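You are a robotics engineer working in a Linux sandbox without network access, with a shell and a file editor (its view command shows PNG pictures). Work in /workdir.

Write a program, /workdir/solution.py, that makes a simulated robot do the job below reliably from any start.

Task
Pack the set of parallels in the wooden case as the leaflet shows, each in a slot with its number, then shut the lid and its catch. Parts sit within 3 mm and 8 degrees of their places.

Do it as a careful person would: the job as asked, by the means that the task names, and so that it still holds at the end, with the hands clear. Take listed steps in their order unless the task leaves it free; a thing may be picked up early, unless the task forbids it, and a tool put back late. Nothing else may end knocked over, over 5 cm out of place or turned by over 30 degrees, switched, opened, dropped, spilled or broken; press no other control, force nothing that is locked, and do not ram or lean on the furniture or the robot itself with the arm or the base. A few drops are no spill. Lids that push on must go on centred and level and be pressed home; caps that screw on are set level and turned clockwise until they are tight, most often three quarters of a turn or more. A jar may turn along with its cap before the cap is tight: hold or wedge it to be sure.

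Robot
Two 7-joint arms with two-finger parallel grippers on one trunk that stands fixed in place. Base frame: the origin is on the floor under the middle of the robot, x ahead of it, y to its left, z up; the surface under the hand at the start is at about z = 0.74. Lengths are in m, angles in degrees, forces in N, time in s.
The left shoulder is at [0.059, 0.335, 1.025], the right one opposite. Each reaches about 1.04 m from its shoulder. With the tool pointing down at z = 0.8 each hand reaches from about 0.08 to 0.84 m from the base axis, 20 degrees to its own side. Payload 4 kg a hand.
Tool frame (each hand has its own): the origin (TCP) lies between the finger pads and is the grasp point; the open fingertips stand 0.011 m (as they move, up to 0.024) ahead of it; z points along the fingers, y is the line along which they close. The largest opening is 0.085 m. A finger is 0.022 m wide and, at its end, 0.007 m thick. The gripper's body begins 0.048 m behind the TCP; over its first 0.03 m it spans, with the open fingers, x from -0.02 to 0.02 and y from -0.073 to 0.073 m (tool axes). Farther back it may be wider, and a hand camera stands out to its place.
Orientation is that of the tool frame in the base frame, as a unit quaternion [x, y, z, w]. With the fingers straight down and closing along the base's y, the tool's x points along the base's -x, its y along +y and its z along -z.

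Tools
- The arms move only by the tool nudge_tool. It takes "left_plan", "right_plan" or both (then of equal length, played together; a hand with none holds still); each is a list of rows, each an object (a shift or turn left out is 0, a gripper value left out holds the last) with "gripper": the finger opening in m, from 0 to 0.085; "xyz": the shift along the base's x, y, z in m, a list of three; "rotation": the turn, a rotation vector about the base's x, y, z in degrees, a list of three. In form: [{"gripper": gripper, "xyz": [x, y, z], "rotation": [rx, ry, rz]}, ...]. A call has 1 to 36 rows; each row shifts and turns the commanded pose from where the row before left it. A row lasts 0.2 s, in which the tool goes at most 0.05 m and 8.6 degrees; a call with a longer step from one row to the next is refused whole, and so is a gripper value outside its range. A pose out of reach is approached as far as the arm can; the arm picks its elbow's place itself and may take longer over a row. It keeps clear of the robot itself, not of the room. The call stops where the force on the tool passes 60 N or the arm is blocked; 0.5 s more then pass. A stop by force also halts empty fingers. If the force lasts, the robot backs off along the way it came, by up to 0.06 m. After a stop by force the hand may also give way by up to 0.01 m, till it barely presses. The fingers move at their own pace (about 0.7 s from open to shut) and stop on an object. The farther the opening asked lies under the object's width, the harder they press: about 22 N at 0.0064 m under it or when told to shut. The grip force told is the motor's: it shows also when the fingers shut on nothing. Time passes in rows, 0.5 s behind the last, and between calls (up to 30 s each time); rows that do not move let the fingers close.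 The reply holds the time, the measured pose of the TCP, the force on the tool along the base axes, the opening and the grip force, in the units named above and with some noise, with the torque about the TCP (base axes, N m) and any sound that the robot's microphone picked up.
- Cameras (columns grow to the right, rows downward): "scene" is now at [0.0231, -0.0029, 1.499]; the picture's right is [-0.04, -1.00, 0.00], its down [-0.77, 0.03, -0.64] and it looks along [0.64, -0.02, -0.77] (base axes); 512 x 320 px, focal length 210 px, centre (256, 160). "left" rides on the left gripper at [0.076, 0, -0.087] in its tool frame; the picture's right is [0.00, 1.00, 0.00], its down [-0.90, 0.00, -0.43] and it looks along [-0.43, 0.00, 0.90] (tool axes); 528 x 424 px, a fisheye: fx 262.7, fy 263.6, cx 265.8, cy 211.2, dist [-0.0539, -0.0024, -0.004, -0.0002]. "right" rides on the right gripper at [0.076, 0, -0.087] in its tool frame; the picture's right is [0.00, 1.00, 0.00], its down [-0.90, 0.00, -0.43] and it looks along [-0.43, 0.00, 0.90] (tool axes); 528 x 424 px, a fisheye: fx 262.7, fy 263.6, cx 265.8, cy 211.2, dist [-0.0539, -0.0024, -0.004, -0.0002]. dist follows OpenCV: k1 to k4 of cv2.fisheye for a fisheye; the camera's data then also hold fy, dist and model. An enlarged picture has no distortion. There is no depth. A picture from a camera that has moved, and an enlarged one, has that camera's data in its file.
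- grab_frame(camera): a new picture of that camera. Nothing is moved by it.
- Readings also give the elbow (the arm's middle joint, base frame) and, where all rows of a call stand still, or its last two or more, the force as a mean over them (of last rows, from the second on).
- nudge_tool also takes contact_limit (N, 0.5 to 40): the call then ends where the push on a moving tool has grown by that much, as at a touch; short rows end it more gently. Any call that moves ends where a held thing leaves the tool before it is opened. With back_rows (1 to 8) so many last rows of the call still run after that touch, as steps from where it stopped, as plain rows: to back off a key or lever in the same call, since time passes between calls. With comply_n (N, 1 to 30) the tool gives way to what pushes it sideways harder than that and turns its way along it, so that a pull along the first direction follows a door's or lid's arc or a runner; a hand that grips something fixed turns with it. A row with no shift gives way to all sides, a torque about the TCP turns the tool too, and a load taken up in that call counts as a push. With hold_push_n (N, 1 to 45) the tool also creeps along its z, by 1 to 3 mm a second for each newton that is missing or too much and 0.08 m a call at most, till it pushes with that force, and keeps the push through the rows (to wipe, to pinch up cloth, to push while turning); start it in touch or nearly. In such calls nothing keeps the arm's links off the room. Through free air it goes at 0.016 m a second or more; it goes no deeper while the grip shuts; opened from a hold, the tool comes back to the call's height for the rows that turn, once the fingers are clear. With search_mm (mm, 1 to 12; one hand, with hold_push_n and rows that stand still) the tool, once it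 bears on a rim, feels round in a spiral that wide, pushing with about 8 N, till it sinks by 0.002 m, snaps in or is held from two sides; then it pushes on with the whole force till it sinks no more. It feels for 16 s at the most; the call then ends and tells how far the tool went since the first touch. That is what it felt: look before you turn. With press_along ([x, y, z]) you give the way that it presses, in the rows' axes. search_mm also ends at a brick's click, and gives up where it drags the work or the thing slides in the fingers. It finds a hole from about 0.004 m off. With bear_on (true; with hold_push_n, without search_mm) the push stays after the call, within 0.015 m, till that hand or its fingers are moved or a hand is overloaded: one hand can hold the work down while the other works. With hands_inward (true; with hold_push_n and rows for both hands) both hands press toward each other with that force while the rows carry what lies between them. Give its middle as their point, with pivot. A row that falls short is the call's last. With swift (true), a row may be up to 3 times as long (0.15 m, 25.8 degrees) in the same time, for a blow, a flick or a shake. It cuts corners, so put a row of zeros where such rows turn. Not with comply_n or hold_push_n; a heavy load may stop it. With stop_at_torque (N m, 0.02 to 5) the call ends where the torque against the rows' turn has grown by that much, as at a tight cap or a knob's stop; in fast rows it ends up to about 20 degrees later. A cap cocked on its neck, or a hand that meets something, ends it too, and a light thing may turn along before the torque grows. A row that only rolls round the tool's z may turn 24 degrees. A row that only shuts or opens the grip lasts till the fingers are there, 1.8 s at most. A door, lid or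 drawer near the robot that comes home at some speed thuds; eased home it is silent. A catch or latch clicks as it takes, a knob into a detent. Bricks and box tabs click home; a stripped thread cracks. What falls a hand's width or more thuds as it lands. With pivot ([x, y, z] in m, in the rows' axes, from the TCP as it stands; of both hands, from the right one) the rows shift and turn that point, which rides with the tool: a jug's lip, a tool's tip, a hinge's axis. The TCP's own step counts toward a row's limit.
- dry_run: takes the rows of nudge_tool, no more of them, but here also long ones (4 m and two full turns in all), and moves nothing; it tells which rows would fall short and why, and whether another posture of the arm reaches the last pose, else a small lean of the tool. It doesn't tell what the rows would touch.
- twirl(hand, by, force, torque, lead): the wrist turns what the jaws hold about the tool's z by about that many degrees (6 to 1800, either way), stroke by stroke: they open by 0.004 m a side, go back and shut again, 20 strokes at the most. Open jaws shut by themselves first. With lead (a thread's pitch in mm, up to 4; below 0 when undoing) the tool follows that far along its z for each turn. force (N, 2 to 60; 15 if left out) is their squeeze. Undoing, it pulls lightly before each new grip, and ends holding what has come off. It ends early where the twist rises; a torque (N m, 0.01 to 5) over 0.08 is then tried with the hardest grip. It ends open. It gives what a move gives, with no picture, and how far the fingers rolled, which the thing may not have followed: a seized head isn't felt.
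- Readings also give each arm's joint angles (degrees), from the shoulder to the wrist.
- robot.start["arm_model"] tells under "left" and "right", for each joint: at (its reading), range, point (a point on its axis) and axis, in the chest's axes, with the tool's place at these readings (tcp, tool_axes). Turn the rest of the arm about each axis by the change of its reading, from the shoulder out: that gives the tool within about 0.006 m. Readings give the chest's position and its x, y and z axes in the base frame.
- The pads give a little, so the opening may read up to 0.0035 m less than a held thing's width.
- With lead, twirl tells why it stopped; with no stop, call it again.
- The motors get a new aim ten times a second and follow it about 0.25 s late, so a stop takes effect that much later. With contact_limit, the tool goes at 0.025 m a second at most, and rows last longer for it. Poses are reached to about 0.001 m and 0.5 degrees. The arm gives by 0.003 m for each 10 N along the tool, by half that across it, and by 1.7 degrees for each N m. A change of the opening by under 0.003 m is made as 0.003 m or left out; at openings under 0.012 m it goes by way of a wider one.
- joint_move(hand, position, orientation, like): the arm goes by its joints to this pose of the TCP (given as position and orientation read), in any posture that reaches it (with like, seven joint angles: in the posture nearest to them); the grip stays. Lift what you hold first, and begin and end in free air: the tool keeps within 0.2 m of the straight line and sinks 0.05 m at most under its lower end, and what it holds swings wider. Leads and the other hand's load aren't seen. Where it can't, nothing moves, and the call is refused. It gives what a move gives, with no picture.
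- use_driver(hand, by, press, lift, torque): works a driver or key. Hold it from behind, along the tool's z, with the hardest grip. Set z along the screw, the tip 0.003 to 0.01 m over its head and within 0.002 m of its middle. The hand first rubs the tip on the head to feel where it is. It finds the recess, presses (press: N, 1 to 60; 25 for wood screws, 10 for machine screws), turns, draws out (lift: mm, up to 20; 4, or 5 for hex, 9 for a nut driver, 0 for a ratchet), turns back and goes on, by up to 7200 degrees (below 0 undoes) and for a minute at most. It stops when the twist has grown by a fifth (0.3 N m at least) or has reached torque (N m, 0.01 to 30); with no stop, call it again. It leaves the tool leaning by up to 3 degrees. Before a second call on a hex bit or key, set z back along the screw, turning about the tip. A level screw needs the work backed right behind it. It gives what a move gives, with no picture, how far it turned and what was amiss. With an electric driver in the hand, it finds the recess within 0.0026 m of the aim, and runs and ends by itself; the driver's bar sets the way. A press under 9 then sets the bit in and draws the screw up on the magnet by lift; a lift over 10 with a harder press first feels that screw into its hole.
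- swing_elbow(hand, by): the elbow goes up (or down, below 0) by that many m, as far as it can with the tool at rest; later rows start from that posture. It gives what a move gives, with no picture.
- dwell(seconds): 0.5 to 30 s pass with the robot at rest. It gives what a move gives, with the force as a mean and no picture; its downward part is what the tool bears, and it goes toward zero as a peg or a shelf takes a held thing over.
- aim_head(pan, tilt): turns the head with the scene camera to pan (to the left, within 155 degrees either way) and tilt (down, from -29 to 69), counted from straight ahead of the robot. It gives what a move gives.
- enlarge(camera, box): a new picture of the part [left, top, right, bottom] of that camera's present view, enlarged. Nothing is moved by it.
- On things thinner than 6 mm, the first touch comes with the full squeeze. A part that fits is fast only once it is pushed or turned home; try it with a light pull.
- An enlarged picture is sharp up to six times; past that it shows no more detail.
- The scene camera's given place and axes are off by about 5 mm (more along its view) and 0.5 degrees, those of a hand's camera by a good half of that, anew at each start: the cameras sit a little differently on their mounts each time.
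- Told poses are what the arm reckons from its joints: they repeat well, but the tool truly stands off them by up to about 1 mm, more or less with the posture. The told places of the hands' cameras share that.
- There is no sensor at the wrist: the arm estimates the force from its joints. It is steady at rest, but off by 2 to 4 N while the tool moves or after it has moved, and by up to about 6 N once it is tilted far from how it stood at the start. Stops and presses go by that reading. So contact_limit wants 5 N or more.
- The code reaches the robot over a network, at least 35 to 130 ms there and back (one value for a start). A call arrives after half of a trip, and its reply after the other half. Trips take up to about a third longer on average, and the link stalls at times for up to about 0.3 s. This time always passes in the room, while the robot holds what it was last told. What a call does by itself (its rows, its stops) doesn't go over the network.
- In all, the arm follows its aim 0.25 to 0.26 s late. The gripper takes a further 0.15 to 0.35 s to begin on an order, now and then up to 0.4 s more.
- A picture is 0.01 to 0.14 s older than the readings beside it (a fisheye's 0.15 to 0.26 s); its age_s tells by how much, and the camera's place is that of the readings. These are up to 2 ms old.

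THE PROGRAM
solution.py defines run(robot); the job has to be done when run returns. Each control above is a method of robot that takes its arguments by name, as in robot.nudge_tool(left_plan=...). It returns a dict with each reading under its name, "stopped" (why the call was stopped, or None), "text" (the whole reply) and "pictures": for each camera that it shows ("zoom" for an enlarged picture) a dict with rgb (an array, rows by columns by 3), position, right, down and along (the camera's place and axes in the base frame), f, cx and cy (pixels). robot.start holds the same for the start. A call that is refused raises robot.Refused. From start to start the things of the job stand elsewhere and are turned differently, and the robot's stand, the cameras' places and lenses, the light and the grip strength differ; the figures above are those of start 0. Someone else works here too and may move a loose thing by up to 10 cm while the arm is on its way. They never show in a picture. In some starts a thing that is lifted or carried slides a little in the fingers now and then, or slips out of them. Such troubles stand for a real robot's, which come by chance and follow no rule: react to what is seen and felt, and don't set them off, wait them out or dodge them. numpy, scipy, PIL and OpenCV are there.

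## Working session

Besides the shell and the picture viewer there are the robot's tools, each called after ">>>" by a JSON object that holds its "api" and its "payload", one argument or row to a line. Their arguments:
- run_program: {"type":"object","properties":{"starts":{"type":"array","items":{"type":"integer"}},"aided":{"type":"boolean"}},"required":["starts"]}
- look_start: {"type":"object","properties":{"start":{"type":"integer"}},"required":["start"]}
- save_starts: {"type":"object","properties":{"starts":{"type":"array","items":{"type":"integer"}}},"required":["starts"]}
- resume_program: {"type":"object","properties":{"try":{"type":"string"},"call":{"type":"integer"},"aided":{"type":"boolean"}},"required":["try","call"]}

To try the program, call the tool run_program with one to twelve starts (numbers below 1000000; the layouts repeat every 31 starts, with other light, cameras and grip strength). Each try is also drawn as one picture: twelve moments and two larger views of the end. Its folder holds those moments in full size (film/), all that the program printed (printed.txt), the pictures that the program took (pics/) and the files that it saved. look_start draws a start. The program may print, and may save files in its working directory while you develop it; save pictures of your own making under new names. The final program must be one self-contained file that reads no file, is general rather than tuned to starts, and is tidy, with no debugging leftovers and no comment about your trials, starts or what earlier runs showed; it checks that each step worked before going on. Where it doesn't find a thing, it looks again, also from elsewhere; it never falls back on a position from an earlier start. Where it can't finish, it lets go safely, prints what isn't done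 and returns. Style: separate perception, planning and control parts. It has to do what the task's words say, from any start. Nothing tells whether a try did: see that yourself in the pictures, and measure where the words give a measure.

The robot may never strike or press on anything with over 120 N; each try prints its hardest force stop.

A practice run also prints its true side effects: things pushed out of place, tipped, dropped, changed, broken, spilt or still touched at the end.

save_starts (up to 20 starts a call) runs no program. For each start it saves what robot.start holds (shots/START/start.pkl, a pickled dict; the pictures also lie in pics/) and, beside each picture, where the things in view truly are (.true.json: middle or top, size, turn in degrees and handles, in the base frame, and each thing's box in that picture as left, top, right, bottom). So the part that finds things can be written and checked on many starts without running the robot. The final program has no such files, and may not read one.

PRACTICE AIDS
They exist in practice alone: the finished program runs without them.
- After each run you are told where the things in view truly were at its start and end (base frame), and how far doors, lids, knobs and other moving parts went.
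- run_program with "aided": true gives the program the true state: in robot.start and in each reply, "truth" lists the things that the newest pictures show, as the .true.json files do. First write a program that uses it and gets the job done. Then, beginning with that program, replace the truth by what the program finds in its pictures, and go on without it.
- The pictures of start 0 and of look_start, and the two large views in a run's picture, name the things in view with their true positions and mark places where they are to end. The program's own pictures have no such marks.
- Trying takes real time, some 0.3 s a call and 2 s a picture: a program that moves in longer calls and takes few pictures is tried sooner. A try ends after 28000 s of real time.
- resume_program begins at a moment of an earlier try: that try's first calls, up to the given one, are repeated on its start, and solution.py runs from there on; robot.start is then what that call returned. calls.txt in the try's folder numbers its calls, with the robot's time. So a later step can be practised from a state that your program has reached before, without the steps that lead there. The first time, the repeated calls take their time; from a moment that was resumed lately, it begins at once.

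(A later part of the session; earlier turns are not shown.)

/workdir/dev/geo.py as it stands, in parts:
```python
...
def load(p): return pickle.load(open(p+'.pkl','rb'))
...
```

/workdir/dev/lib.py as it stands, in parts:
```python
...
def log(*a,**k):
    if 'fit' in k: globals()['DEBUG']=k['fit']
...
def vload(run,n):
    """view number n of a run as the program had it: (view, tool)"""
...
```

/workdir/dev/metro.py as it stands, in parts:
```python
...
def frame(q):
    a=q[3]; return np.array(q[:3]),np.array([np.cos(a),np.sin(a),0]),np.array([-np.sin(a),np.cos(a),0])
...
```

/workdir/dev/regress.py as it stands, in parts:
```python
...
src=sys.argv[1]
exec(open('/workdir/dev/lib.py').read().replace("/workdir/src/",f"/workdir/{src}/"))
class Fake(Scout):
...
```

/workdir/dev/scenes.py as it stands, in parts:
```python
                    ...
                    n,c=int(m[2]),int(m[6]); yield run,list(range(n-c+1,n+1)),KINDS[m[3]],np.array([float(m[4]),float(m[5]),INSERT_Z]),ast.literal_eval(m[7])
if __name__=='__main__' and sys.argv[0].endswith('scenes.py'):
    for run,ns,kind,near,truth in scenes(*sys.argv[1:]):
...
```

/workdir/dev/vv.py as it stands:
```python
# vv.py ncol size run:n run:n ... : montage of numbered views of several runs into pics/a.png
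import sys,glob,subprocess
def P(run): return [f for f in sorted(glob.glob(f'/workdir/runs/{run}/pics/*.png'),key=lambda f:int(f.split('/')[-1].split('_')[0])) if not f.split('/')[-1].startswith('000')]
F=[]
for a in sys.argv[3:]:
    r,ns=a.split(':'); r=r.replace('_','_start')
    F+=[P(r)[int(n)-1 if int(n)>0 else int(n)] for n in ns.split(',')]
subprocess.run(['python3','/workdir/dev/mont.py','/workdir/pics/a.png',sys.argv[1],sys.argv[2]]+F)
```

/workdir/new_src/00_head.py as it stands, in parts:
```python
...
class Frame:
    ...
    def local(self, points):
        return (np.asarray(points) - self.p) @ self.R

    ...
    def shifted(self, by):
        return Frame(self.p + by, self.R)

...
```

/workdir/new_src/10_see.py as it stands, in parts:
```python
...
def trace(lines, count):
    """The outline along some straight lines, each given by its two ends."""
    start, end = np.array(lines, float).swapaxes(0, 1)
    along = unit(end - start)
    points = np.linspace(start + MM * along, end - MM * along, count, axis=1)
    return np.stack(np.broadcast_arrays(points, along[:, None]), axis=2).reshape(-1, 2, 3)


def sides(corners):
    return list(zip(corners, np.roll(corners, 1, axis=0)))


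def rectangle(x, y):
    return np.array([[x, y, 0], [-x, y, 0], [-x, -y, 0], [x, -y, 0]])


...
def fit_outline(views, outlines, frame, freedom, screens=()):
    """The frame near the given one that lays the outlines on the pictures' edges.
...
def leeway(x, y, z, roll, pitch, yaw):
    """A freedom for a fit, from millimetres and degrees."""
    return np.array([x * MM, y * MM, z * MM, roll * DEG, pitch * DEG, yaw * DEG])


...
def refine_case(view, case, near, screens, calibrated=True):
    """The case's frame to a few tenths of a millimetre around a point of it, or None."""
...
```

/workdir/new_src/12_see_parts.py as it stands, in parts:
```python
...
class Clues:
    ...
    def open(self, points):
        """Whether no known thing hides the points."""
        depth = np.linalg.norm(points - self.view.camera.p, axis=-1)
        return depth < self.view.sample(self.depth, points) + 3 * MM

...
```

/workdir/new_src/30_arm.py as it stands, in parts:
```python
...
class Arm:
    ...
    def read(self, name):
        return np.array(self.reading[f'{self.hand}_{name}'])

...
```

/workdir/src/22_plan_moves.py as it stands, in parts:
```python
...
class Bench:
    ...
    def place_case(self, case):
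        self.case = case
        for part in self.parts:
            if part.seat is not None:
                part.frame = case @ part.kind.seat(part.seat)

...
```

```bash
cd /workdir && export OMP_NUM_THREADS=1 && python3 dev/vv.py 3 460 042_321:8,9 042_317:9 && cat src/10_see.py
```

```text
# ======================================================================================
# Perception
# ======================================================================================
def hues(rgb):
    """How red and how blue colours are against their green."""
    rgb = np.log(np.asarray(rgb, np.float32) + 12)
    return rgb[..., [0, 2]] - rgb[..., 1:2]


def bench_tint(view):
    """The hue of the green bench top in a camera; all other hues are told from it.

    Of the hues that are common where the bench is, it is the least red and blue.
    """
    points = Patch(Frame.level(0.65, 0.0, TABLE_Z), (0.25, 0.45), 4 * MM).points
    rgb = view.colours(points)
    hue, ticks = hues(rgb[view.shows(points) & (rgb.max(axis=-1) > 45)]), np.arange(-0.9, 0.9, 0.02)
    counts = cv2.GaussianBlur(np.histogram2d(*hue.T, bins=ticks)[0], (0, 0), 1.5)
    common = ticks[np.argwhere(counts > 0.15 * counts.max())] + 0.01
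    tint = common[np.argmin(common @ [2, 1])]
    for _ in range(6):
        tint = np.median(hue[np.linalg.norm(hue - tint, axis=1) < 0.07], axis=0)
    return tint


class View:
    """One picture with its camera, which sits off its told place by the frame `mount`."""

    def __init__(self, picture, mount=None, tint=None, fingers=()):
        self.rgb = picture['rgb']
        axes = np.array([picture['right'], picture['down'], picture['along']]).T
        self.told = Frame(np.array(picture['position']), Rotation.from_matrix(axes).as_matrix())
        self.camera = self.told if mount is None else self.told @ mount
        self.focal = np.array([picture['f'], picture.get('fy', picture['f'])])
        self.centre = np.array([picture['cx'], picture['cy']]) - 0.5
        self.lens = picture['dist'] if picture.get('model') == 'fisheye' else None
        self.tint, self.fingers = tint, list(fingers)

    def pixels(self, seen):
        """The pixels of points given in the camera's frame."""
        if self.lens is None:
            return self.centre + self.focal * seen[..., :2] / np.maximum(seen[..., 2:], 1e-4)
        off = np.linalg.norm(seen[..., :2], axis=-1, keepdims=True) + 1e-9
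        angle = np.minimum(np.arctan2(off, seen[..., 2:]), 1.4)
        bent = angle * np.polyval(np.r_[self.lens[::-1], 1.0], angle ** 2)
        return self.centre + self.focal * bent * seen[..., :2] / off

    def project(self, points):
        return self.pixels(self.camera.local(points))

    def at_height(self, points, z):
        """Where the sight lines to the points pass at a height."""
        sight = points - self.camera.p
        return self.camera.p + sight * (z - self.camera.p[2]) / sight[..., 2:]

    def shows(self, points, screens=(), border=2):
        """Whether points lie in the picture, hidden neither by the fingers nor by the screens."""
        pixels, size = self.project(points), np.array(self.rgb.shape[1::-1])
        shown = np.all((pixels > border) & (pixels < size - 1 - border), axis=-1)
        for box in self.fingers + list(screens):
            shown &= ~box.hides(self.camera.p, points)
        return shown

    def sample(self, image, points):
        """An image of this view at a two-dimensional array of points; zero outside it."""
        return cv2.remap(image, self.project(points).astype(np.float32), None, cv2.INTER_LINEAR)

    def colours(self, points):
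        return self.sample(self.rgb.astype(np.float32), points)

    @cached_property
    def colour_names(self):
        """The name of each pixel's colour; 'glare' is a warm one too bright to tell how red it is."""
        rgb = cv2.GaussianBlur(self.rgb.astype(np.float32), (0, 0), 1.0)
        misses = np.linalg.norm(hues(rgb)[:, :, None] - self.tint - list(HUES.values()), axis=-1)
        names = np.array(list(HUES))[misses.argmin(axis=-1)]
        names[(names == 'wood') & (rgb[..., 0] > 245)] = 'glare'
        names[rgb.min(axis=-1) > 230] = 'steel'
        names[rgb.max(axis=-1) < 35] = 'black'
        return names

    def mask(self, colours):
        """An image that is 1 where the picture has one of the named colours."""
        return np.float32(np.isin(self.colour_names, colours))

    @cached_property
    def slopes(self):
        """The products xx, xy and yy of how the colours change along x and y of the picture."""
        rgb = cv2.GaussianBlur(np.log(self.rgb.astype(np.float32) + 25), (0, 0), 1.1)
        y, x = np.gradient(rgb, axis=(0, 1))
        return np.dstack([(a * b).mean(axis=-1) for a, b in ((x, x), (x, y), (y, y))])

    def edges(self, points, along):
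        """How clearly, from 0 to 1, an edge runs through the points in the given directions."""
        u, v = np.moveaxis(unit(self.project(points + MM * along) - self.project(points) + 1e-9), -1, 0)
        xx, xy, yy = np.moveaxis(self.sample(self.slopes, points), -1, 0)
        astray = np.clip(u * u * xx + 2 * u * v * xy + v * v * yy, 0, xx + yy)
        slope = np.maximum(np.sqrt(xx + yy - astray) - np.sqrt(astray), 0)
        return slope / (slope + 0.06)

    @cached_property
    def lines(self):
        """The long straight lines in an enlarged picture, each as the rays to its two ends."""
        finder, rgb = cv2.createLineSegmentDetector(cv2.LSD_REFINE_STD, 0.6), self.rgb.astype(np.float32)
        images = [90 * (brightness(rgb) - 2.7), 100 * (hues(cv2.blur(rgb, (3, 3)))[..., 0] + 1)]
        found = [finder.detect(np.clip(image, 0, 255).astype(np.uint8))[0] for image in images]
        ends = np.vstack([np.zeros((0, 1, 4))] + [f for f in found if f is not None]).reshape(-1, 2, 2)
        ends = ends[np.argsort(-np.linalg.norm(ends[:, 0] - ends[:, 1], axis=1))[:110]]
        return np.dstack([(ends - self.centre) / self.focal, np.ones(ends.shape[:2])]) @ self.camera.R.T


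class Patch:
    """A rectangle in a frame's xy plane, as a grid on which pictures are laid flat."""

    def __init__(self, frame, half, step):
        self.frame, self.step = frame, step
        self.count = np.round(np.array(half) / step).astype(int)
        x, y = np.meshgrid(*[np.arange(-n, n + 1) * step for n in self.count])
        self.xy = np.stack([x, y], axis=-1)
        self.points = frame(np.stack([x, y, 0 * x], axis=-1))

    def point(self, column, row):
        return self.frame(np.r_[(np.array([column, row]) - self.count) * self.step, 0.0])


def brightness(rgb):
    return np.log(rgb.mean(axis=-1) + 12.0).astype(np.float32)


def peak(scores):
    """The height of a score map's peak, and its column and row to a fraction of a cell."""
    row, column = np.unravel_index(np.argmax(scores), scores.shape)
    place = []
    for line, k in ((scores[row], column), (scores[:, column], row)):
        inner = 0 < k < len(line) - 1
        bend = 2 * line[k] - line[k - 1] - line[k + 1] if inner else 0.0
        place.append(k + (0.5 * (line[k + 1] - line[k - 1]) / bend if bend > 0 else 0.0))
    return scores[row, column], place


def spread(mask, cells):
    return cv2.dilate(mask.astype(np.uint8), np.ones((2 * cells + 1,) * 2, np.uint8)) > 0


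# ---- fitting outlines -----------------------------------------------------------------
# An outline is an array of [point, direction of the edge there], in a thing's own frame.
def trace(lines, count):
    """The outline along some straight lines, each given by its two ends."""
    start, end = np.array(lines, float).swapaxes(0, 1)
    along = unit(end - start)
    points = np.linspace(start + MM * along, end - MM * along, count, axis=1)
    return np.stack(np.broadcast_arrays(points, along[:, None]), axis=2).reshape(-1, 2, 3)


def sides(corners):
    return list(zip(corners, np.roll(corners, 1, axis=0)))


def rectangle(x, y):
    return np.array([[x, y, 0], [-x, y, 0], [-x, -y, 0], [x, -y, 0]])


def climb(score, size):
    """The best of a few numbers between -3 and 3, by differential evolution from zero."""
    random = np.random.default_rng(0)
    xs = np.clip(random.normal(0, 1.3, (1500, size)), -3, 3) * (random.random((1500, size)) < 0.6)
    scores = score(xs)
    for step in 0.4 * 0.78 ** np.arange(18):
        best = np.argsort(-scores)[:40]
        a, b, c = xs[random.choice(best, (3, 350))]
        young = np.where(random.random(a.shape) < 0.7, a, b) + random.random((350, 1)) ** 2 * (b - c)
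        young = np.clip(young + random.normal(0, step, a.shape) * (random.random(a.shape) < 0.5), -3, 3)
        xs, scores = np.vstack([xs[best], young]), np.r_[scores[best], score(young)]
    return xs[np.argmax(scores)]


def fit_outline(views, outlines, frame, freedom, screens=()):
    """The frame near the given one that lays the outlines on the pictures' edges.

    `freedom` says how far it is likely off: three shifts and three turns in its own axes.
    Also returned is how clearly each point of the outlines then shows.
    """
    outlines = [o[view.shows(frame(o[:, 0]), screens)] for view, o in zip(views, outlines)]
    if min(len(o) for o in outlines) < 8:
        return frame, np.zeros(1)

    def support(xs):
        origins = frame(xs[:, None, :3] * freedom[:3])
        axes = (frame.R @ turn(xs[:, 3:] * freedom[3:])).transpose(0, 2, 1)
        return np.hstack([view.edges(origins + o[:, 0] @ axes, o[:, 1] @ axes)
                          for view, o in zip(views, outlines)])

    x = climb(lambda xs: support(xs).mean(axis=1) - 0.015 * np.log1p(xs ** 2).sum(axis=1), 6)
    fitted = frame @ Frame(x[:3] * freedom[:3], turn(x[3:] * freedom[3:]))
    log(fit=(outlines, fitted, support(x[None])[0]))
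    return fitted, support(x[None])[0]


def leeway(x, y, z, roll, pitch, yaw):
    """A freedom for a fit, from millimetres and degrees."""
    return np.array([x * MM, y * MM, z * MM, roll * DEG, pitch * DEG, yaw * DEG])


# ---- the case -------------------------------------------------------------------------
def case_patterns(step, packed, eye):
    """The open case as an eye over it sees it: the shades of its insert, and where it is warm."""
    fine = Patch(Frame(np.zeros(3)), (CASE_HALF + 10 * MM) // step * step, step / 4)
    x, y = np.abs(fine.xy[..., 0]), fine.xy[..., 1]
    shade = np.ones(x.shape, np.float32)
    for slot_y in SLOT_Y.values():
        shade[(np.abs(x - SLOT_X) < 24 * MM) & (np.abs(y - slot_y + 8.3 * MM) < 2.8 * MM)] = 0.8
        shade[(np.abs(x - SLOT_X) < SLOT_LENGTH / 2) & (np.abs(y - slot_y) < SLOT_WIDTH / 2)] = 0
    shade[(x < POCKET_SIZE[0] / 2) & (np.abs(y - POCKET_Y) < POCKET_SIZE[1] / 2)] = 0
    shade[np.hypot(x, y - HOLE_Y) < HOLE_RADIUS] = 0
    warm = np.float32((x < CASE_HALF[0]) & (y > -CASE_HALF[1]) & (np.abs(fine.xy) > INSERT_HALF).any(axis=-1))
    for part in packed:
        sights = part.kind.box(part.kind.seat(part.seat)).points() - eye
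        cells = ((eye - sights * eye[2] / sights[:, 2:])[:, :2] / fine.step + fine.count).astype(np.int32)
        image, value = (shade, 1.8) if 'steel' in part.kind.colours else (warm, 1.0)
        cv2.fillConvexPoly(shade, cv2.convexHull(cells), 1.0)
        cv2.fillConvexPoly(image, cv2.convexHull(cells[1::2].copy()), value)
    return [cv2.GaussianBlur(pattern, (0, 0), 2.5)[::4, ::4] for pattern in (shade, warm)]


def match_case(view, around, half, yaws, step, packed=()):
    """The best place for the open case near a frame, and how well it fits (up to 1)."""
    shade, wood = case_patterns(step, packed, around.local(view.camera.p))
    inner = (slice(int(20 * MM / step), -int(20 * MM / step)),) * 2
    patch = Patch(around, (half, half), step)
    rgb = view.colours(patch.points)
    light, warmth = brightness(rgb), np.log((rgb[..., 0] + 12) / (rgb[..., 2] + 12))
    flat = np.dstack([np.clip(light - cv2.GaussianBlur(light, (0, 0), 20 * MM / step), -0.6, 0.3),
                      np.clip(warmth - view.tint[0] + view.tint[1], 0.4, 0.8)]).astype(np.float32)
    noise = np.random.default_rng(0).normal(0, 0.01, flat.shape).astype(np.float32)
    middle, best = tuple(patch.count.astype(float)), (-1.0, None)
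    for yaw in yaws:
        turned = noise + cv2.warpAffine(flat, cv2.getRotationMatrix2D(middle, yaw / DEG, 1),
                                        light.shape, borderValue=(0.0, 0.4))
        score, place = peak(cv2.matchTemplate(turned[inner][..., 0], shade[inner], cv2.TM_CCOEFF_NORMED)
                            + cv2.matchTemplate(turned[..., 1], wood, cv2.TM_CCOEFF_NORMED))
        if score / 2 > best[0]:
            shift = (np.array(place) + np.array(wood.shape[::-1]) // 2 - patch.count) * step
            best = score / 2, around @ Frame.level(0, 0, 0, yaw) @ Frame(np.r_[shift, 0.0])
    return best


def find_case(view, packed=()):
    """The open case, with some parts packed in it, anywhere under the camera; or None."""
    below = Frame(np.r_[view.camera.p[:2], INSERT_Z])
    _, rough = match_case(view, below, 0.47, np.arange(0, 360, 3) * DEG, 3 * MM, packed)
    yaws = [side + k * DEG for side in (0, np.pi) for k in range(-3, 4)]
    score, case = match_case(view, rough, 0.2, yaws, 1.5 * MM, packed)
    log(score=score)
    return case if score > 0.4 else None


def case_outline():
    """The printed triangles, with two points on each side, and the border of the insert."""
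    width, height = ARROW_SIZE
    arrow = np.array([[-width / 2, -height / 3, 0], [width / 2, -height / 3, 0], [0, 2 * height / 3, 0]])
    return np.vstack([trace(sides(place + arrow), 5).reshape(3, 5, 2, 3)[:, 1::2].reshape(-1, 2, 3)
                      for place in ARROWS] + [trace(sides(rectangle(*INSERT_HALF)), 20)])


def refine_case(view, case, near, screens, calibrated=True):
    """The case's frame to a few tenths of a millimetre around a point of it, or None."""
    about = Frame(case.local(near) * [1, 1, 0])
    outline = case_outline() - [about.p, np.zeros(3)]
    level = Frame(np.r_[case.p[:2], INSERT_Z], case.R)
    freedom = leeway(2, 2, 0.4, 0, 0, 0.6) if calibrated else leeway(2, 2, 3, 0.3, 0.3, 0.6)
    fitted, support = fit_outline([view], [outline], level @ about, freedom, screens)
    return fitted @ about.inverse() if np.sum(support > 0.2) >= max(20, 0.78 * len(support)) else None


def refine_shut_case(view, case):
    """The case's frame by the top of its shut lid, or None if the lid is not seen to be shut."""
    outline = trace(sides(rectangle(*CASE_HALF) + LID_DEPTH * UP), 30)
    fitted, support = fit_outline([view], [outline], case, leeway(3, 3, 0.5, 0, 0, 1))
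    log('  shut', show(case.inverse() @ fitted), len(support), np.mean(support > 0.3))
    return fitted if np.sum(support > 0.3) >= max(30, 0.7 * len(support)) else None


def find_arrows(view, case, search):
    """Which of the insert's printed triangles show near their places, and at which pixels."""
    step, (width, height) = 0.2 * MM, ARROW_SIZE
    fine = Patch(Frame(np.zeros(3)), (4.6 * MM, 4.8 * MM), step / 4)
    rise = fine.xy[..., 1] / height + 1 / 3 + 0.1
    inside = (rise > 0) & (np.abs(fine.xy[..., 0]) < width / 2 * (1 - rise))
    pattern = cv2.GaussianBlur(np.float32(~inside), (0, 0), 6)[::4, ::4]
    mask = np.float32(spread(inside, 16) & (rise < 0.95))[::4, ::4]
    lift = np.array([0.0, 0.1 * height, 0.0])
    found, pixels = [], []
    for k in np.flatnonzero(view.shows(case(ARROWS), border=12)):
        patch = Patch(case @ Frame(ARROWS[k] + lift), fine.count * fine.step + search, step)
        flat = view.colours(patch.points).mean(axis=-1)
        scores = cv2.matchTemplate(flat, pattern, cv2.TM_CCOEFF_NORMED, mask=mask)
        score, place = peak(np.nan_to_num(scores, nan=0.0, posinf=0.0, neginf=0.0))
        if score > 0.82 and 0 < min(place) and max(place) < len(scores) - 1:
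            middle = patch.point(*(place + np.array(pattern.shape[::-1]) // 2))
            found.append(k)
            pixels.append(view.project(middle - case.R @ lift))
    return np.array(found, int), np.array(pixels).reshape(-1, 2)


def fit_mount(views, cases):
    """How a hand's camera sits off its told place, from views of the case at several turns."""
    arrows = [find_arrows(view, case, 1.5 * MM) for view, case in zip(views, cases)]
    doubt = np.concatenate([[3 * MM] * 3, [0.3 * DEG] * 3, [0.1] * 3,
                            np.tile([0.5 * MM] * 3 + [0.08 * DEG] * 3, len(views))])

    def frames(x):
        x = x * doubt
        case = Frame.level(*cases[0].p[:2] + x[6:8], INSERT_Z, cases[0].yaw + x[8])
        strays = [Frame(stray[:3], turn(stray[3:])) for stray in x[9:].reshape(-1, 6)]
        return Frame(x[:3], turn(x[3:6])), case, strays

    def misses(x):
        mount, case, strays = frames(x)
        seen = [view.pixels((view.told @ stray @ mount).local(case(ARROWS[found]))) - pixels
                for view, stray, (found, pixels) in zip(views, strays, arrows)]
        return np.r_[np.concatenate(seen).ravel() / 0.3, x]

    return frames(least_squares(misses, np.zeros(len(doubt))).x)[:2]
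```

View /workdir/pics/a.png

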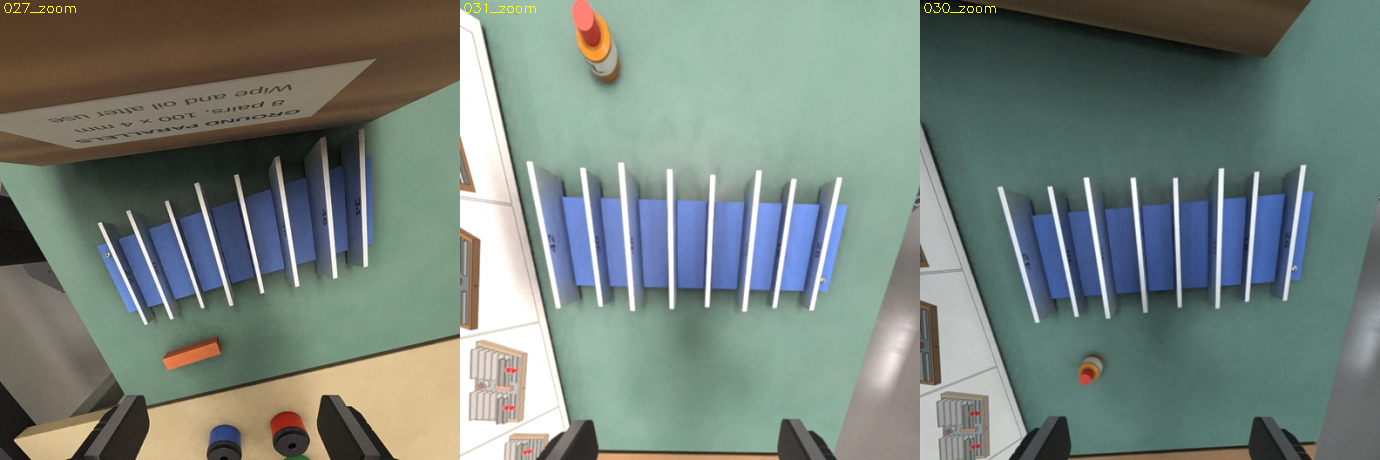

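```bash
cd /workdir && export OMP_NUM_THREADS=1 && cat > dev/heights.py <<'EOF'
exec(open('/workdir/dev/lib.py').read())
import re,os
def seat_views(run):
    for line in open(f'/workdir/runs/{run}/log.txt'):
        m=re.match(r'\s*[\d.]+ v(\d+)\s+seated \[(.*)\]',line)
        if m: yield int(m.group(1)),np.array(m.group(2).split(),float)
outline=trace(sides(rectangle(50*MM-0.15*MM,2*MM-0.15*MM)),12)
def scores(view,bench,part):
    seat=bench.case@part.kind.seat(part.seat); out=[]
    screens=bench.screens(without=part)
    for other in PARALLELS.values():
        d=other.height-part.kind.height
        top=seat.shifted(d*UP)
        f,s=fit_outline([view],[outline],top,leeway(0.5,1.8,0.2,0,0.05,0.2),screens)
        out.append((s.mean(),len(s),seat.local(f.p)[1]))
    return np.array(out)
if __name__=='__main__':
  res=[]
  for run in sys.argv[2:]:
    for n,sc in seat_views(run):
        if len(sc)<4 : continue
        view,tool=vload(run,n); b=view.bench; part=b.parts[-1]
        if part.kind in (STONE,BOTTLE): continue
        case=refine_case(view,b.case,part.frame.p,b.screens())
        if case is None: continue
        b.place_case(case)
        s=scores(view,b,part); k=list(PARALLELS.values()).index(part.kind)
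        res.append((run,n,k,sc,s))
  pickle.dump(res,open(sys.argv[1],'wb'))
EOF
time (python3 dev/heights.py /tmp/h1.pkl $(ls runs | grep 042_) & python3 dev/heights.py /tmp/h2.pkl $(ls runs | grep 041_) ; wait)
python3 - <<'EOF'
import pickle,numpy as np
np.set_printoptions(precision=2,suppress=True,linewidth=200)
R=pickle.load(open('/tmp/h1.pkl','rb'))+pickle.load(open('/tmp/h2.pkl','rb'))
m=[];t=[]
for run,n,k,sc,s in R:
    r=np.delete(s[:,0],k).max(); m.append(s[k,0]-r); t.append(sc[0])
    if s[k,0]-r<0.08 or sc[0]<0.45: print(run,n,46-4*k,sc,s[:,0],int(s[k,1]))
print(len(m),np.percentile(m,[1,5,25,50,75]),np.percentile(t,[1,5,25,50,75]))
EOF
```

```text
042_start315 46 42 [0.65 0.29 0.5  0.21 0.51 0.19] [0.7  0.73 0.55 0.55 0.38 0.21 0.2  0.35] 48
042_start315 50 42 [0.68 0.32 0.53 0.14 0.54 0.13] [0.67 0.75 0.58 0.58 0.39 0.23 0.22 0.39] 48
042_start315 54 38 [0.68 0.44 0.38 0.29 0.45 0.12] [0.7  0.57 0.75 0.57 0.57 0.39 0.23 0.36] 48
042_start315 62 34 [0.67 0.3  0.41 0.11 0.39 0.12] [0.5  0.67 0.54 0.74 0.56 0.55 0.38 0.35] 48
042_start316 62 42 [0.67 0.31 0.57 0.15 0.54 0.12] [0.69 0.75 0.58 0.56 0.39 0.21 0.21 0.38] 48
042_start316 74 38 [0.66 0.49 0.43 0.19 0.52 0.11] [0.59 0.69 0.74 0.56 0.55 0.39 0.23 0.34] 48
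042_start316 78 34 [0.66 0.32 0.44 0.12 0.41 0.13] [0.5  0.67 0.55 0.74 0.55 0.53 0.39 0.34] 48
042_start316 82 34 [0.66 0.33 0.42 0.13 0.41 0.13] [0.48 0.64 0.54 0.72 0.55 0.54 0.38 0.32] 48
042_start317 51 42 [0.66 0.31 0.52 0.22 0.56 0.21] [0.68 0.72 0.57 0.57 0.4  0.22 0.21 0.36] 48
042_start318 58 42 [0.66 0.3  0.52 0.2  0.5  0.2 ] [0.68 0.72 0.56 0.56 0.38 0.21 0.2  0.34] 48
042_start319 41 42 [0.66 0.29 0.52 0.13 0.48 0.12] [0.68 0.72 0.56 0.56 0.37 0.21 0.21 0.34] 48
042_start319 45 38 [0.66 0.47 0.43 0.25 0.52 0.12] [0.6  0.69 0.72 0.56 0.56 0.38 0.21 0.38] 48
042_start320 46 42 [0.64 0.3  0.49 0.18 0.48 0.21] [0.67 0.72 0.56 0.56 0.37 0.2  0.2  0.36] 48
042_start320 58 38 [0.65 0.41 0.38 0.23 0.51 0.12] [0.5  0.68 0.71 0.55 0.48 0.35 0.2  0.3 ] 48
042_start321 57 46 [0.32 0.29 0.28 0.21 0.29 0.31] [0.48 0.58 0.51 0.71 0.56 0.56 0.37 0.41] 48
042_start321 58 46 [0.3  0.26 0.27 0.07 0.25 0.33] [0.52 0.52 0.52 0.71 0.55 0.55 0.54 0.54] 48
042_start321 66 46 [0.28 0.28 0.25 0.22 0.25 0.27] [0.43 0.54 0.45 0.64 0.5  0.49 0.32 0.35] 48
042_start321 67 46 [0.37 0.32 0.3  0.08 0.32 0.33] [0.5  0.5  0.51 0.69 0.54 0.54 0.54 0.53] 48
042_start321 115 46 [0.41 0.33 0.29 0.16 0.34 0.39] [0.56 0.42 0.27 0.43 0.44 0.45 0.42 0.42] 48
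042_start321 119 42 [0.63 0.3  0.51 0.21 0.47 0.2 ] [0.66 0.69 0.55 0.55 0.37 0.21 0.21 0.36] 48
042_start321 135 34 [0.2  0.48 0.29 0.2  0.27 0.01] [0.73 0.57 0.51 0.37 0.21 0.2  0.18 0.37] 48
042_start321 136 34 [0.28 0.48 0.31 0.36 0.29 0.12] [0.71 0.55 0.55 0.55 0.54 0.33 0.36 0.38] 48
042_start321 140 34 [0.25 0.42 0.35 0.13 0.35 0.12] [0.63 0.49 0.43 0.29 0.28 0.26 0.19 0.34] 48
042_start321 141 34 [0.49 0.47 0.47 0.19 0.48 0.19] [0.71 0.54 0.53 0.52 0.51 0.48 0.44 0.39] 48
042_start322 51 42 [0.67 0.46 0.53 0.2  0.54 0.21] [0.71 0.73 0.58 0.58 0.44 0.22 0.22 0.36] 48
042_start322 55 42 [0.66 0.28 0.5  0.13 0.53 0.13] [0.7  0.73 0.58 0.58 0.41 0.22 0.22 0.34] 48
042_start322 59 38 [0.66 0.5  0.46 0.3  0.51 0.12] [0.61 0.69 0.72 0.57 0.57 0.39 0.33 0.36] 48
042_start323 41 42 [0.64 0.31 0.53 0.21 0.51 0.19] [0.69 0.69 0.54 0.54 0.39 0.21 0.22 0.35] 48
042_start323 50 42 [0.63 0.28 0.48 0.2  0.48 0.21] [0.61 0.67 0.53 0.51 0.36 0.19 0.19 0.3 ] 48
042_start323 54 38 [0.65 0.38 0.41 0.21 0.44 0.18] [0.61 0.69 0.72 0.53 0.52 0.37 0.21 0.3 ] 48
042_start323 62 34 [0.65 0.32 0.4  0.13 0.39 0.12] [0.49 0.66 0.55 0.73 0.56 0.56 0.39 0.36] 48
042_start324 42 42 [0.64 0.29 0.5  0.2  0.51 0.22] [0.66 0.72 0.56 0.56 0.38 0.22 0.21 0.32] 48
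042_start324 46 42 [0.63 0.29 0.49 0.17 0.52 0.11] [0.67 0.72 0.56 0.56 0.5  0.34 0.22 0.34] 48
042_start324 54 38 [0.68 0.4  0.41 0.32 0.5  0.11] [0.5  0.7  0.75 0.56 0.56 0.39 0.23 0.33] 48
042_start325 44 42 [0.62 0.28 0.47 0.18 0.5  0.2 ] [0.66 0.69 0.52 0.52 0.36 0.2  0.19 0.28] 48
042_start325 48 42 [0.6  0.27 0.47 0.18 0.48 0.2 ] [0.62 0.66 0.52 0.51 0.36 0.2  0.21 0.31] 48
042_start325 52 38 [0.65 0.35 0.49 0.21 0.39 0.17] [0.52 0.66 0.72 0.55 0.54 0.37 0.21 0.28] 48
042_start325 56 38 [0.64 0.41 0.42 0.25 0.5  0.09] [0.53 0.64 0.71 0.54 0.53 0.37 0.21 0.21] 48
042_start326 45 38 [0.65 0.44 0.44 0.19 0.43 0.12] [0.51 0.69 0.72 0.55 0.54 0.4  0.23 0.34] 48
041_start303 42 42 [0.64 0.29 0.5  0.21 0.53 0.22] [0.67 0.71 0.54 0.54 0.37 0.21 0.21 0.36] 48
041_start303 59 42 [0.65 0.29 0.48 0.22 0.54 0.21] [0.67 0.71 0.55 0.54 0.38 0.22 0.21 0.33] 48
041_start303 63 38 [0.65 0.43 0.41 0.32 0.53 0.12] [0.56 0.66 0.72 0.55 0.55 0.38 0.22 0.37] 48
041_start303 67 38 [0.69 0.43 0.42 0.24 0.42 0.13] [0.57 0.68 0.76 0.58 0.53 0.38 0.22 0.4 ] 48
041_start304 65 42 [0.68 0.29 0.52 0.12 0.47 0.11] [0.65 0.72 0.57 0.57 0.37 0.22 0.21 0.33] 48
041_start304 69 42 [0.65 0.28 0.5  0.18 0.47 0.18] [0.66 0.72 0.55 0.55 0.37 0.2  0.21 0.33] 48
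041_start305 54 38 [0.63 0.37 0.39 0.22 0.43 0.1 ] [0.57 0.63 0.69 0.55 0.55 0.37 0.22 0.32] 48
041_start305 58 38 [0.64 0.4  0.42 0.2  0.44 0.12] [0.57 0.63 0.71 0.57 0.57 0.37 0.22 0.34] 48
041_start306 41 42 [0.65 0.28 0.54 0.16 0.48 0.15] [0.68 0.71 0.55 0.55 0.38 0.22 0.2  0.32] 48
041_start307 37 42 [0.66 0.29 0.52 0.22 0.54 0.21] [0.68 0.72 0.56 0.56 0.41 0.22 0.22 0.35] 48
041_start307 41 42 [0.67 0.29 0.44 0.17 0.54 0.12] [0.69 0.72 0.57 0.59 0.42 0.22 0.23 0.35] 48
041_start307 49 38 [0.67 0.45 0.41 0.29 0.51 0.11] [0.57 0.67 0.73 0.56 0.56 0.41 0.23 0.35] 48
041_start308 54 42 [0.63 0.27 0.47 0.19 0.51 0.19] [0.64 0.71 0.55 0.55 0.37 0.21 0.21 0.31] 48
041_start308 78 30 [0.59 0.53 0.38 0.37] [0.62 0.46 0.46 0.53 0.7  0.54 0.5  0.22] 48
041_start309 53 38 [0.66 0.47 0.45 0.21 0.53 0.1 ] [0.56 0.67 0.74 0.56 0.56 0.38 0.22 0.33] 48
041_start309 57 38 [0.64 0.41 0.49 0.22 0.41 0.1 ] [0.49 0.64 0.69 0.55 0.54 0.37 0.22 0.32] 48
041_start309 61 34 [0.63 0.29 0.41 0.12 0.37 0.12] [0.47 0.65 0.53 0.7  0.55 0.55 0.38 0.34] 48
041_start310 55 42 [0.64 0.29 0.48 0.2  0.49 0.21] [0.62 0.69 0.53 0.52 0.36 0.2  0.2  0.31] 48
041_start310 59 42 [0.34 0.22 0.3  0.13 0.27 0.6 ] [0.66 0.75 0.57 0.57 0.41 0.39 0.38 0.38] 48
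041_start310 60 42 [0.34 0.27 0.28 0.1  0.28 0.59] [0.56 0.76 0.58 0.57 0.57 0.57 0.56 0.56] 48
041_start311 47 42 [0.59 0.27 0.48 0.18 0.47 0.18] [0.64 0.66 0.5  0.49 0.35 0.2  0.2  0.33] 48
041_start311 51 42 [0.65 0.28 0.5  0.19 0.53 0.21] [0.69 0.73 0.55 0.55 0.37 0.21 0.21 0.32] 48
041_start311 55 38 [0.66 0.44 0.43 0.28 0.53 0.1 ] [0.53 0.68 0.73 0.55 0.55 0.38 0.22 0.3 ] 48
041_start312 44 42 [0.63 0.27 0.5  0.18 0.48 0.19] [0.65 0.69 0.55 0.5  0.37 0.22 0.22 0.32] 48
041_start312 48 42 [0.64 0.28 0.49 0.18 0.52 0.19] [0.67 0.71 0.54 0.53 0.36 0.2  0.21 0.33] 48
041_start312 52 38 [0.66 0.4  0.39 0.26 0.49 0.1 ] [0.52 0.66 0.74 0.54 0.54 0.37 0.21 0.31] 48
041_start313 47 42 [0.69 0.3  0.53 0.21 0.56 0.19] [0.72 0.76 0.58 0.58 0.4  0.23 0.23 0.35] 48
391 [-0.2   0.03  0.11  0.15  0.17] [0.3  0.6  0.63 0.65 0.67]
real	2m0.281s
user	3m50.012s
sys	0m4.330s
```

```bash
cd /workdir && wc -l src/* && cat src/00_head.py
```

```text
   270 src/00_head.py
   325 src/10_see.py
   463 src/12_see_parts.py
   292 src/20_plan.py
   552 src/22_plan_moves.py
   114 src/24_plan_case.py
   184 src/30_arm.py
   200 src/40_survey.py
   250 src/50_pack.py
   137 src/60_close.py
  2787 total
"""Packs a set of parallels into its wooden case, then shuts the lid and its catch.

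The order is the leaflet's: oilstone and oil bottle, then the parallels from the tallest
pair (at the hinge) to the lowest, then the lid, then the catch.

The file has four parts: what is known of the things, perception, planning and control.
Lengths are in metres and angles in radians, but for the rows sent to the robot.
"""
import itertools
from contextlib import contextmanager
from dataclasses import dataclass, field, replace
from functools import cache, cached_property, partial

import cv2
import numpy as np
from numpy.lib.stride_tricks import sliding_window_view
from scipy.ndimage import uniform_filter
from scipy.optimize import least_squares, linear_sum_assignment
from scipy.sparse import csr_array
from scipy.sparse.csgraph import dijkstra
from scipy.spatial.transform import Rotation

MM = 0.001
DEG = np.pi / 180
UP = np.array([0.0, 0.0, 1.0])


class Hopeless(Exception):
    """It is of no use, or not safe, to go on with the job."""


class Trouble(Exception):
    """A step did not work."""
    patience = 3                # how often the very same may happen before other parts go first


class Missing(Trouble):
    """A search of the whole bench was in vain."""


class Lost(Trouble):
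    """A part is no longer where it was known to be."""

    def __init__(self, kind, point, how):
        super().__init__(f'the {kind.name} {how}')
        self.kind, self.point = kind, point


class Slipped(Lost):
    """A part has left the fingers, which says nothing against the plan for it."""
    patience = np.inf


class Pushed(Lost):
    """A part has been shifted toward a place where a hand can take it."""
    patience = 7


# ======================================================================================
# The things and the robot
# ======================================================================================
TABLE_Z = 0.74

# The case's frame: origin in the middle of the insert's top, x along the slots, y to the hinge.
CASE_HALF, INSERT_HALF = np.array([137.3, 97.3]) * MM, np.array([124.6, 89.7]) * MM
CASE_HEIGHT = 28 * MM
INSERT_Z = TABLE_Z + CASE_HEIGHT
RECESS_DEPTH = 8 * MM
SLOT_X, SLOT_PITCH, SLOT_LENGTH, SLOT_WIDTH = 73.9 * MM, 22 * MM, 101.5 * MM, 4.8 * MM
SLOT_LEAN = 7 * DEG                                     # how far a parallel can lean in its slot
SIZES = (46, 42, 38, 34, 30, 26, 22, 18)                # the slots' numbers, from the hinge on
SLOT_Y = {size: (3.5 - row) * SLOT_PITCH for row, size in enumerate(SIZES)}
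POCKET_Y, POCKET_SIZE = -27.9 * MM, (17.7 * MM, 72.2 * MM)
HOLE_Y, HOLE_RADIUS = 52 * MM, 11.8 * MM
ARROW_SIZE = (6.4 * MM, 7.0 * MM)                       # the triangles beside each number
ARROWS = np.array([[side * SLOT_X + end * 21 * MM, y - 9 * MM, 0.0]
                   for side in (-1, 1) for end in (-1, 1) for y in SLOT_Y.values()])
HINGE = np.array([0.0, 99.0, 0.3]) * MM
LID_OPEN, LID_LENGTH, LID_DEPTH, LID_WALL = 100 * DEG, 196.5 * MM, 48 * MM, 7.5 * MM
HASP_PIVOT = np.array([198.7, 18.0]) * MM               # along the lid, and up from its rim
HASP_LENGTH, HASP_WIDTH = 38 * MM, 26 * MM
HASP_OPEN, HASP_STOP = 80 * DEG, 100 * DEG

RACK_SIZE, RACK_FLOOR_Z = np.array([264.0, 70.0, 15.0]) * MM, TABLE_Z + 7 * MM
FLOORS = np.array([TABLE_Z, RACK_FLOOR_Z, TABLE_Z + RACK_SIZE[2], INSERT_Z - RECESS_DEPTH, INSERT_Z])
LEAFLET_HEIGHT, LEAFLET_LEAN = 0.305, 30 * DEG
CAP_HEIGHT, BOTTLE_SHOULDER = 15 * MM, 19 * MM          # both down from the oil bottle's top

UPPER_ARM, FOREARM, WRIST_TO_TCP = 0.4208, 0.3143, 0.3095
FINGER_WIDTH, FULL_OPENING = 22 * MM, 85 * MM
CAMERA_PLACE = np.array([0.0763, 0.0, -0.0866])         # in the tool's frame
CAMERA_AXES = np.array([[0.0, -0.9026, -0.4305], [1.0, 0.0, 0.0], [0.0, -0.4305, 0.9026]])


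def unit(v):
    return v / np.linalg.norm(v, axis=-1, keepdims=True)


def wrap(angle, period=2 * np.pi):
    return (angle + period / 2) % period - period / 2


def turn(vector):
    """The rotation matrix of a rotation vector, or of several."""
    return Rotation.from_rotvec(vector).as_matrix()


def level_distance(a, b):
    return np.linalg.norm(a[:2] - b[:2])


def azimuth(v):
    return np.arctan2(v[..., 1], v[..., 0])


def heading(angle):
    return np.array([np.cos(angle), np.sin(angle), 0.0])


def upturn(way):
    """The least turn, as a rotation vector, that makes a direction point up."""
    return np.cross(way, UP) / np.sinc(np.arccos(np.clip(way[2], -1, 1)) / np.pi)


@dataclass
class Frame:
    """A rigid frame: its origin, and its axes as columns."""
    p: np.ndarray
    R: np.ndarray = field(default_factory=lambda: np.eye(3))

    @staticmethod
    def level(x, y, z, yaw=0.0):
        return Frame(np.array([x, y, z], float), turn(yaw * UP))

    @property
    def yaw(self):
        return azimuth(self.R[:, 0])

    def __call__(self, points):
        return self.p + np.asarray(points) @ self.R.T

    def local(self, points):
        return (np.asarray(points) - self.p) @ self.R

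    def __matmul__(self, other):
        return Frame(self(other.p), self.R @ other.R)

    def inverse(self):
        return Frame(-self.p @ self.R, self.R.T)

    def shifted(self, by):
        return Frame(self.p + by, self.R)

    def turned(self, vector, about):
        spin = turn(vector)
        return Frame(about + spin @ (self.p - about), spin @ self.R)


@dataclass
class Box:
    frame: Frame
    half: np.ndarray

    @staticmethod
    def spanning(frame, low, high):
        low, high = np.array(low, float), np.array(high, float)
        return Box(frame @ Frame((low + high) / 2), np.abs(high - low) / 2)

    def grown(self, by):
        return Box(self.frame, self.half + by)

    def distance(self, points):
        d = np.abs(self.frame.local(points)) - self.half
        return np.linalg.norm(np.maximum(d, 0), axis=-1) + np.minimum(d.max(axis=-1), 0)

    def entry(self, eye, ways):
        """At what multiple of each way a sight line from the eye enters the box; infinite if never."""
        start, ways = self.frame.local(eye), ways @ self.frame.R + 1e-12
        near, far = (-start - np.sign(ways) * self.half) / ways, (np.sign(ways) * self.half - start) / ways
        near, far = np.maximum(near.max(axis=-1), 0), far.min(axis=-1)
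        return np.where(near < far, near, np.inf)

    def hides(self, eye, points):
        return self.entry(eye, points - eye) < 1

    def points(self, step=np.inf):
        """Its corners, or points all through it."""
        ticks = [np.linspace(-h, h, int(2 * h / step) + 2) for h in self.half]
        return self.frame(np.array(list(itertools.product(*ticks))))


@dataclass(frozen=True)
class Kind:
    """A kind of part. Its frame has the origin in the middle of its top, and x along it."""
    name: str
    size: tuple             # length, width and height
    top: tuple              # length and width of the top face
    seats: tuple            # x, y and turn of its places in the case
    colours: tuple
    bevel: float = 0.0      # how far inside its true edges it seems to end
    is_round: bool = False

    @property
    def height(self):
        return self.size[2]

    def box(self, frame):
        return Box(frame @ Frame(-self.height / 2 * UP), np.array(self.size) / 2)

    def seat(self, k):
        x, y, yaw = self.seats[k]
        return Frame.level(x, y, self.height - RECESS_DEPTH, yaw)


STONE = Kind('oilstone', (70 * MM, 16 * MM, 20 * MM), (70 * MM, 16 * MM),
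             ((0, POCKET_Y, np.pi / 2),), ('stone', 'glare'), 0.35 * MM)
BOTTLE = Kind('oil bottle', (22 * MM, 22 * MM, 44 * MM), (12.4 * MM, 12.4 * MM),
              ((0, HOLE_Y, 0),), ('cap', 'oil'), is_round=True)
PARALLELS = {size: Kind(f'{size} mm parallel', (100 * MM, 4 * MM, size * MM), (100 * MM, 4 * MM),
                        ((-SLOT_X, y, 0), (SLOT_X, y, 0)), ('steel',), 0.15 * MM)
             for size, y in SLOT_Y.items()}
ALL_KINDS = (STONE, BOTTLE, *PARALLELS.values())

# How much redder and bluer than the green bench top things are, as logarithms.
HUES = {'bench': (0.0, 0.0), 'insert': (0.12, 0.13), 'steel': (0.24, 0.08), 'rack': (-0.05, 0.5),
        'wood': (0.48, -0.25), 'stone': (0.85, -0.28), 'cap': (0.8, 0.03), 'oil': (0.68, -0.58)}


@dataclass(eq=False)
class Part:
    kind: Kind
    frame: Frame
    seat: int = None        # which of its kind's seats it is packed in
    astray: bool = False    # whether it had to be searched for
    tries: int = 0          # how often a hand has set out for it

    def box(self):
        return self.kind.box(self.frame)


def case_box(case):
    return Box.spanning(case, np.r_[-CASE_HALF, -CASE_HEIGHT], np.r_[CASE_HALF, 0])


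def lid_frame(case, angle):
    """The lid opened by `angle`: origin on the hinge, axes like the case's when it is shut."""
    return case @ Frame(HINGE, turn([-angle, 0.0, 0.0]))


def hasp_frame(case, lid, angle):
    """The hasp raised by `angle` from the lid's front: origin on its pivot, -y along it."""
    pivot = np.array([0.0, -HASP_PIVOT[0], HASP_PIVOT[1]])
    return lid_frame(case, lid) @ Frame(pivot, turn([np.pi / 2 - angle, 0.0, 0.0]))


def tip_reach(opening):
    """How far the fingertips stand ahead of the TCP; they swing back as the fingers open."""
    link, out = 57.2 * MM, opening / 2 - 5 * MM
    return 24 * MM - 0.93 * (link - np.sqrt(link ** 2 - out ** 2))


def finger_boxes(tool, opening):
    """The two fingers, the links behind them and the palm."""
    gap, tip = opening / 2 / MM + 0.3, tip_reach(opening) / MM
    spans = np.array([[[-12, gap, tip - 40], [12, gap + 14, tip + 1]],
                      [[-20, gap, -80], [20, gap + 40, tip - 40]],
                      [[-20, 0, -80], [20, 40, -50]]]) * MM
    return [Box.spanning(tool @ Frame.level(0, 0, 0, side), *span) for side in (0, np.pi) for span in spans]
```

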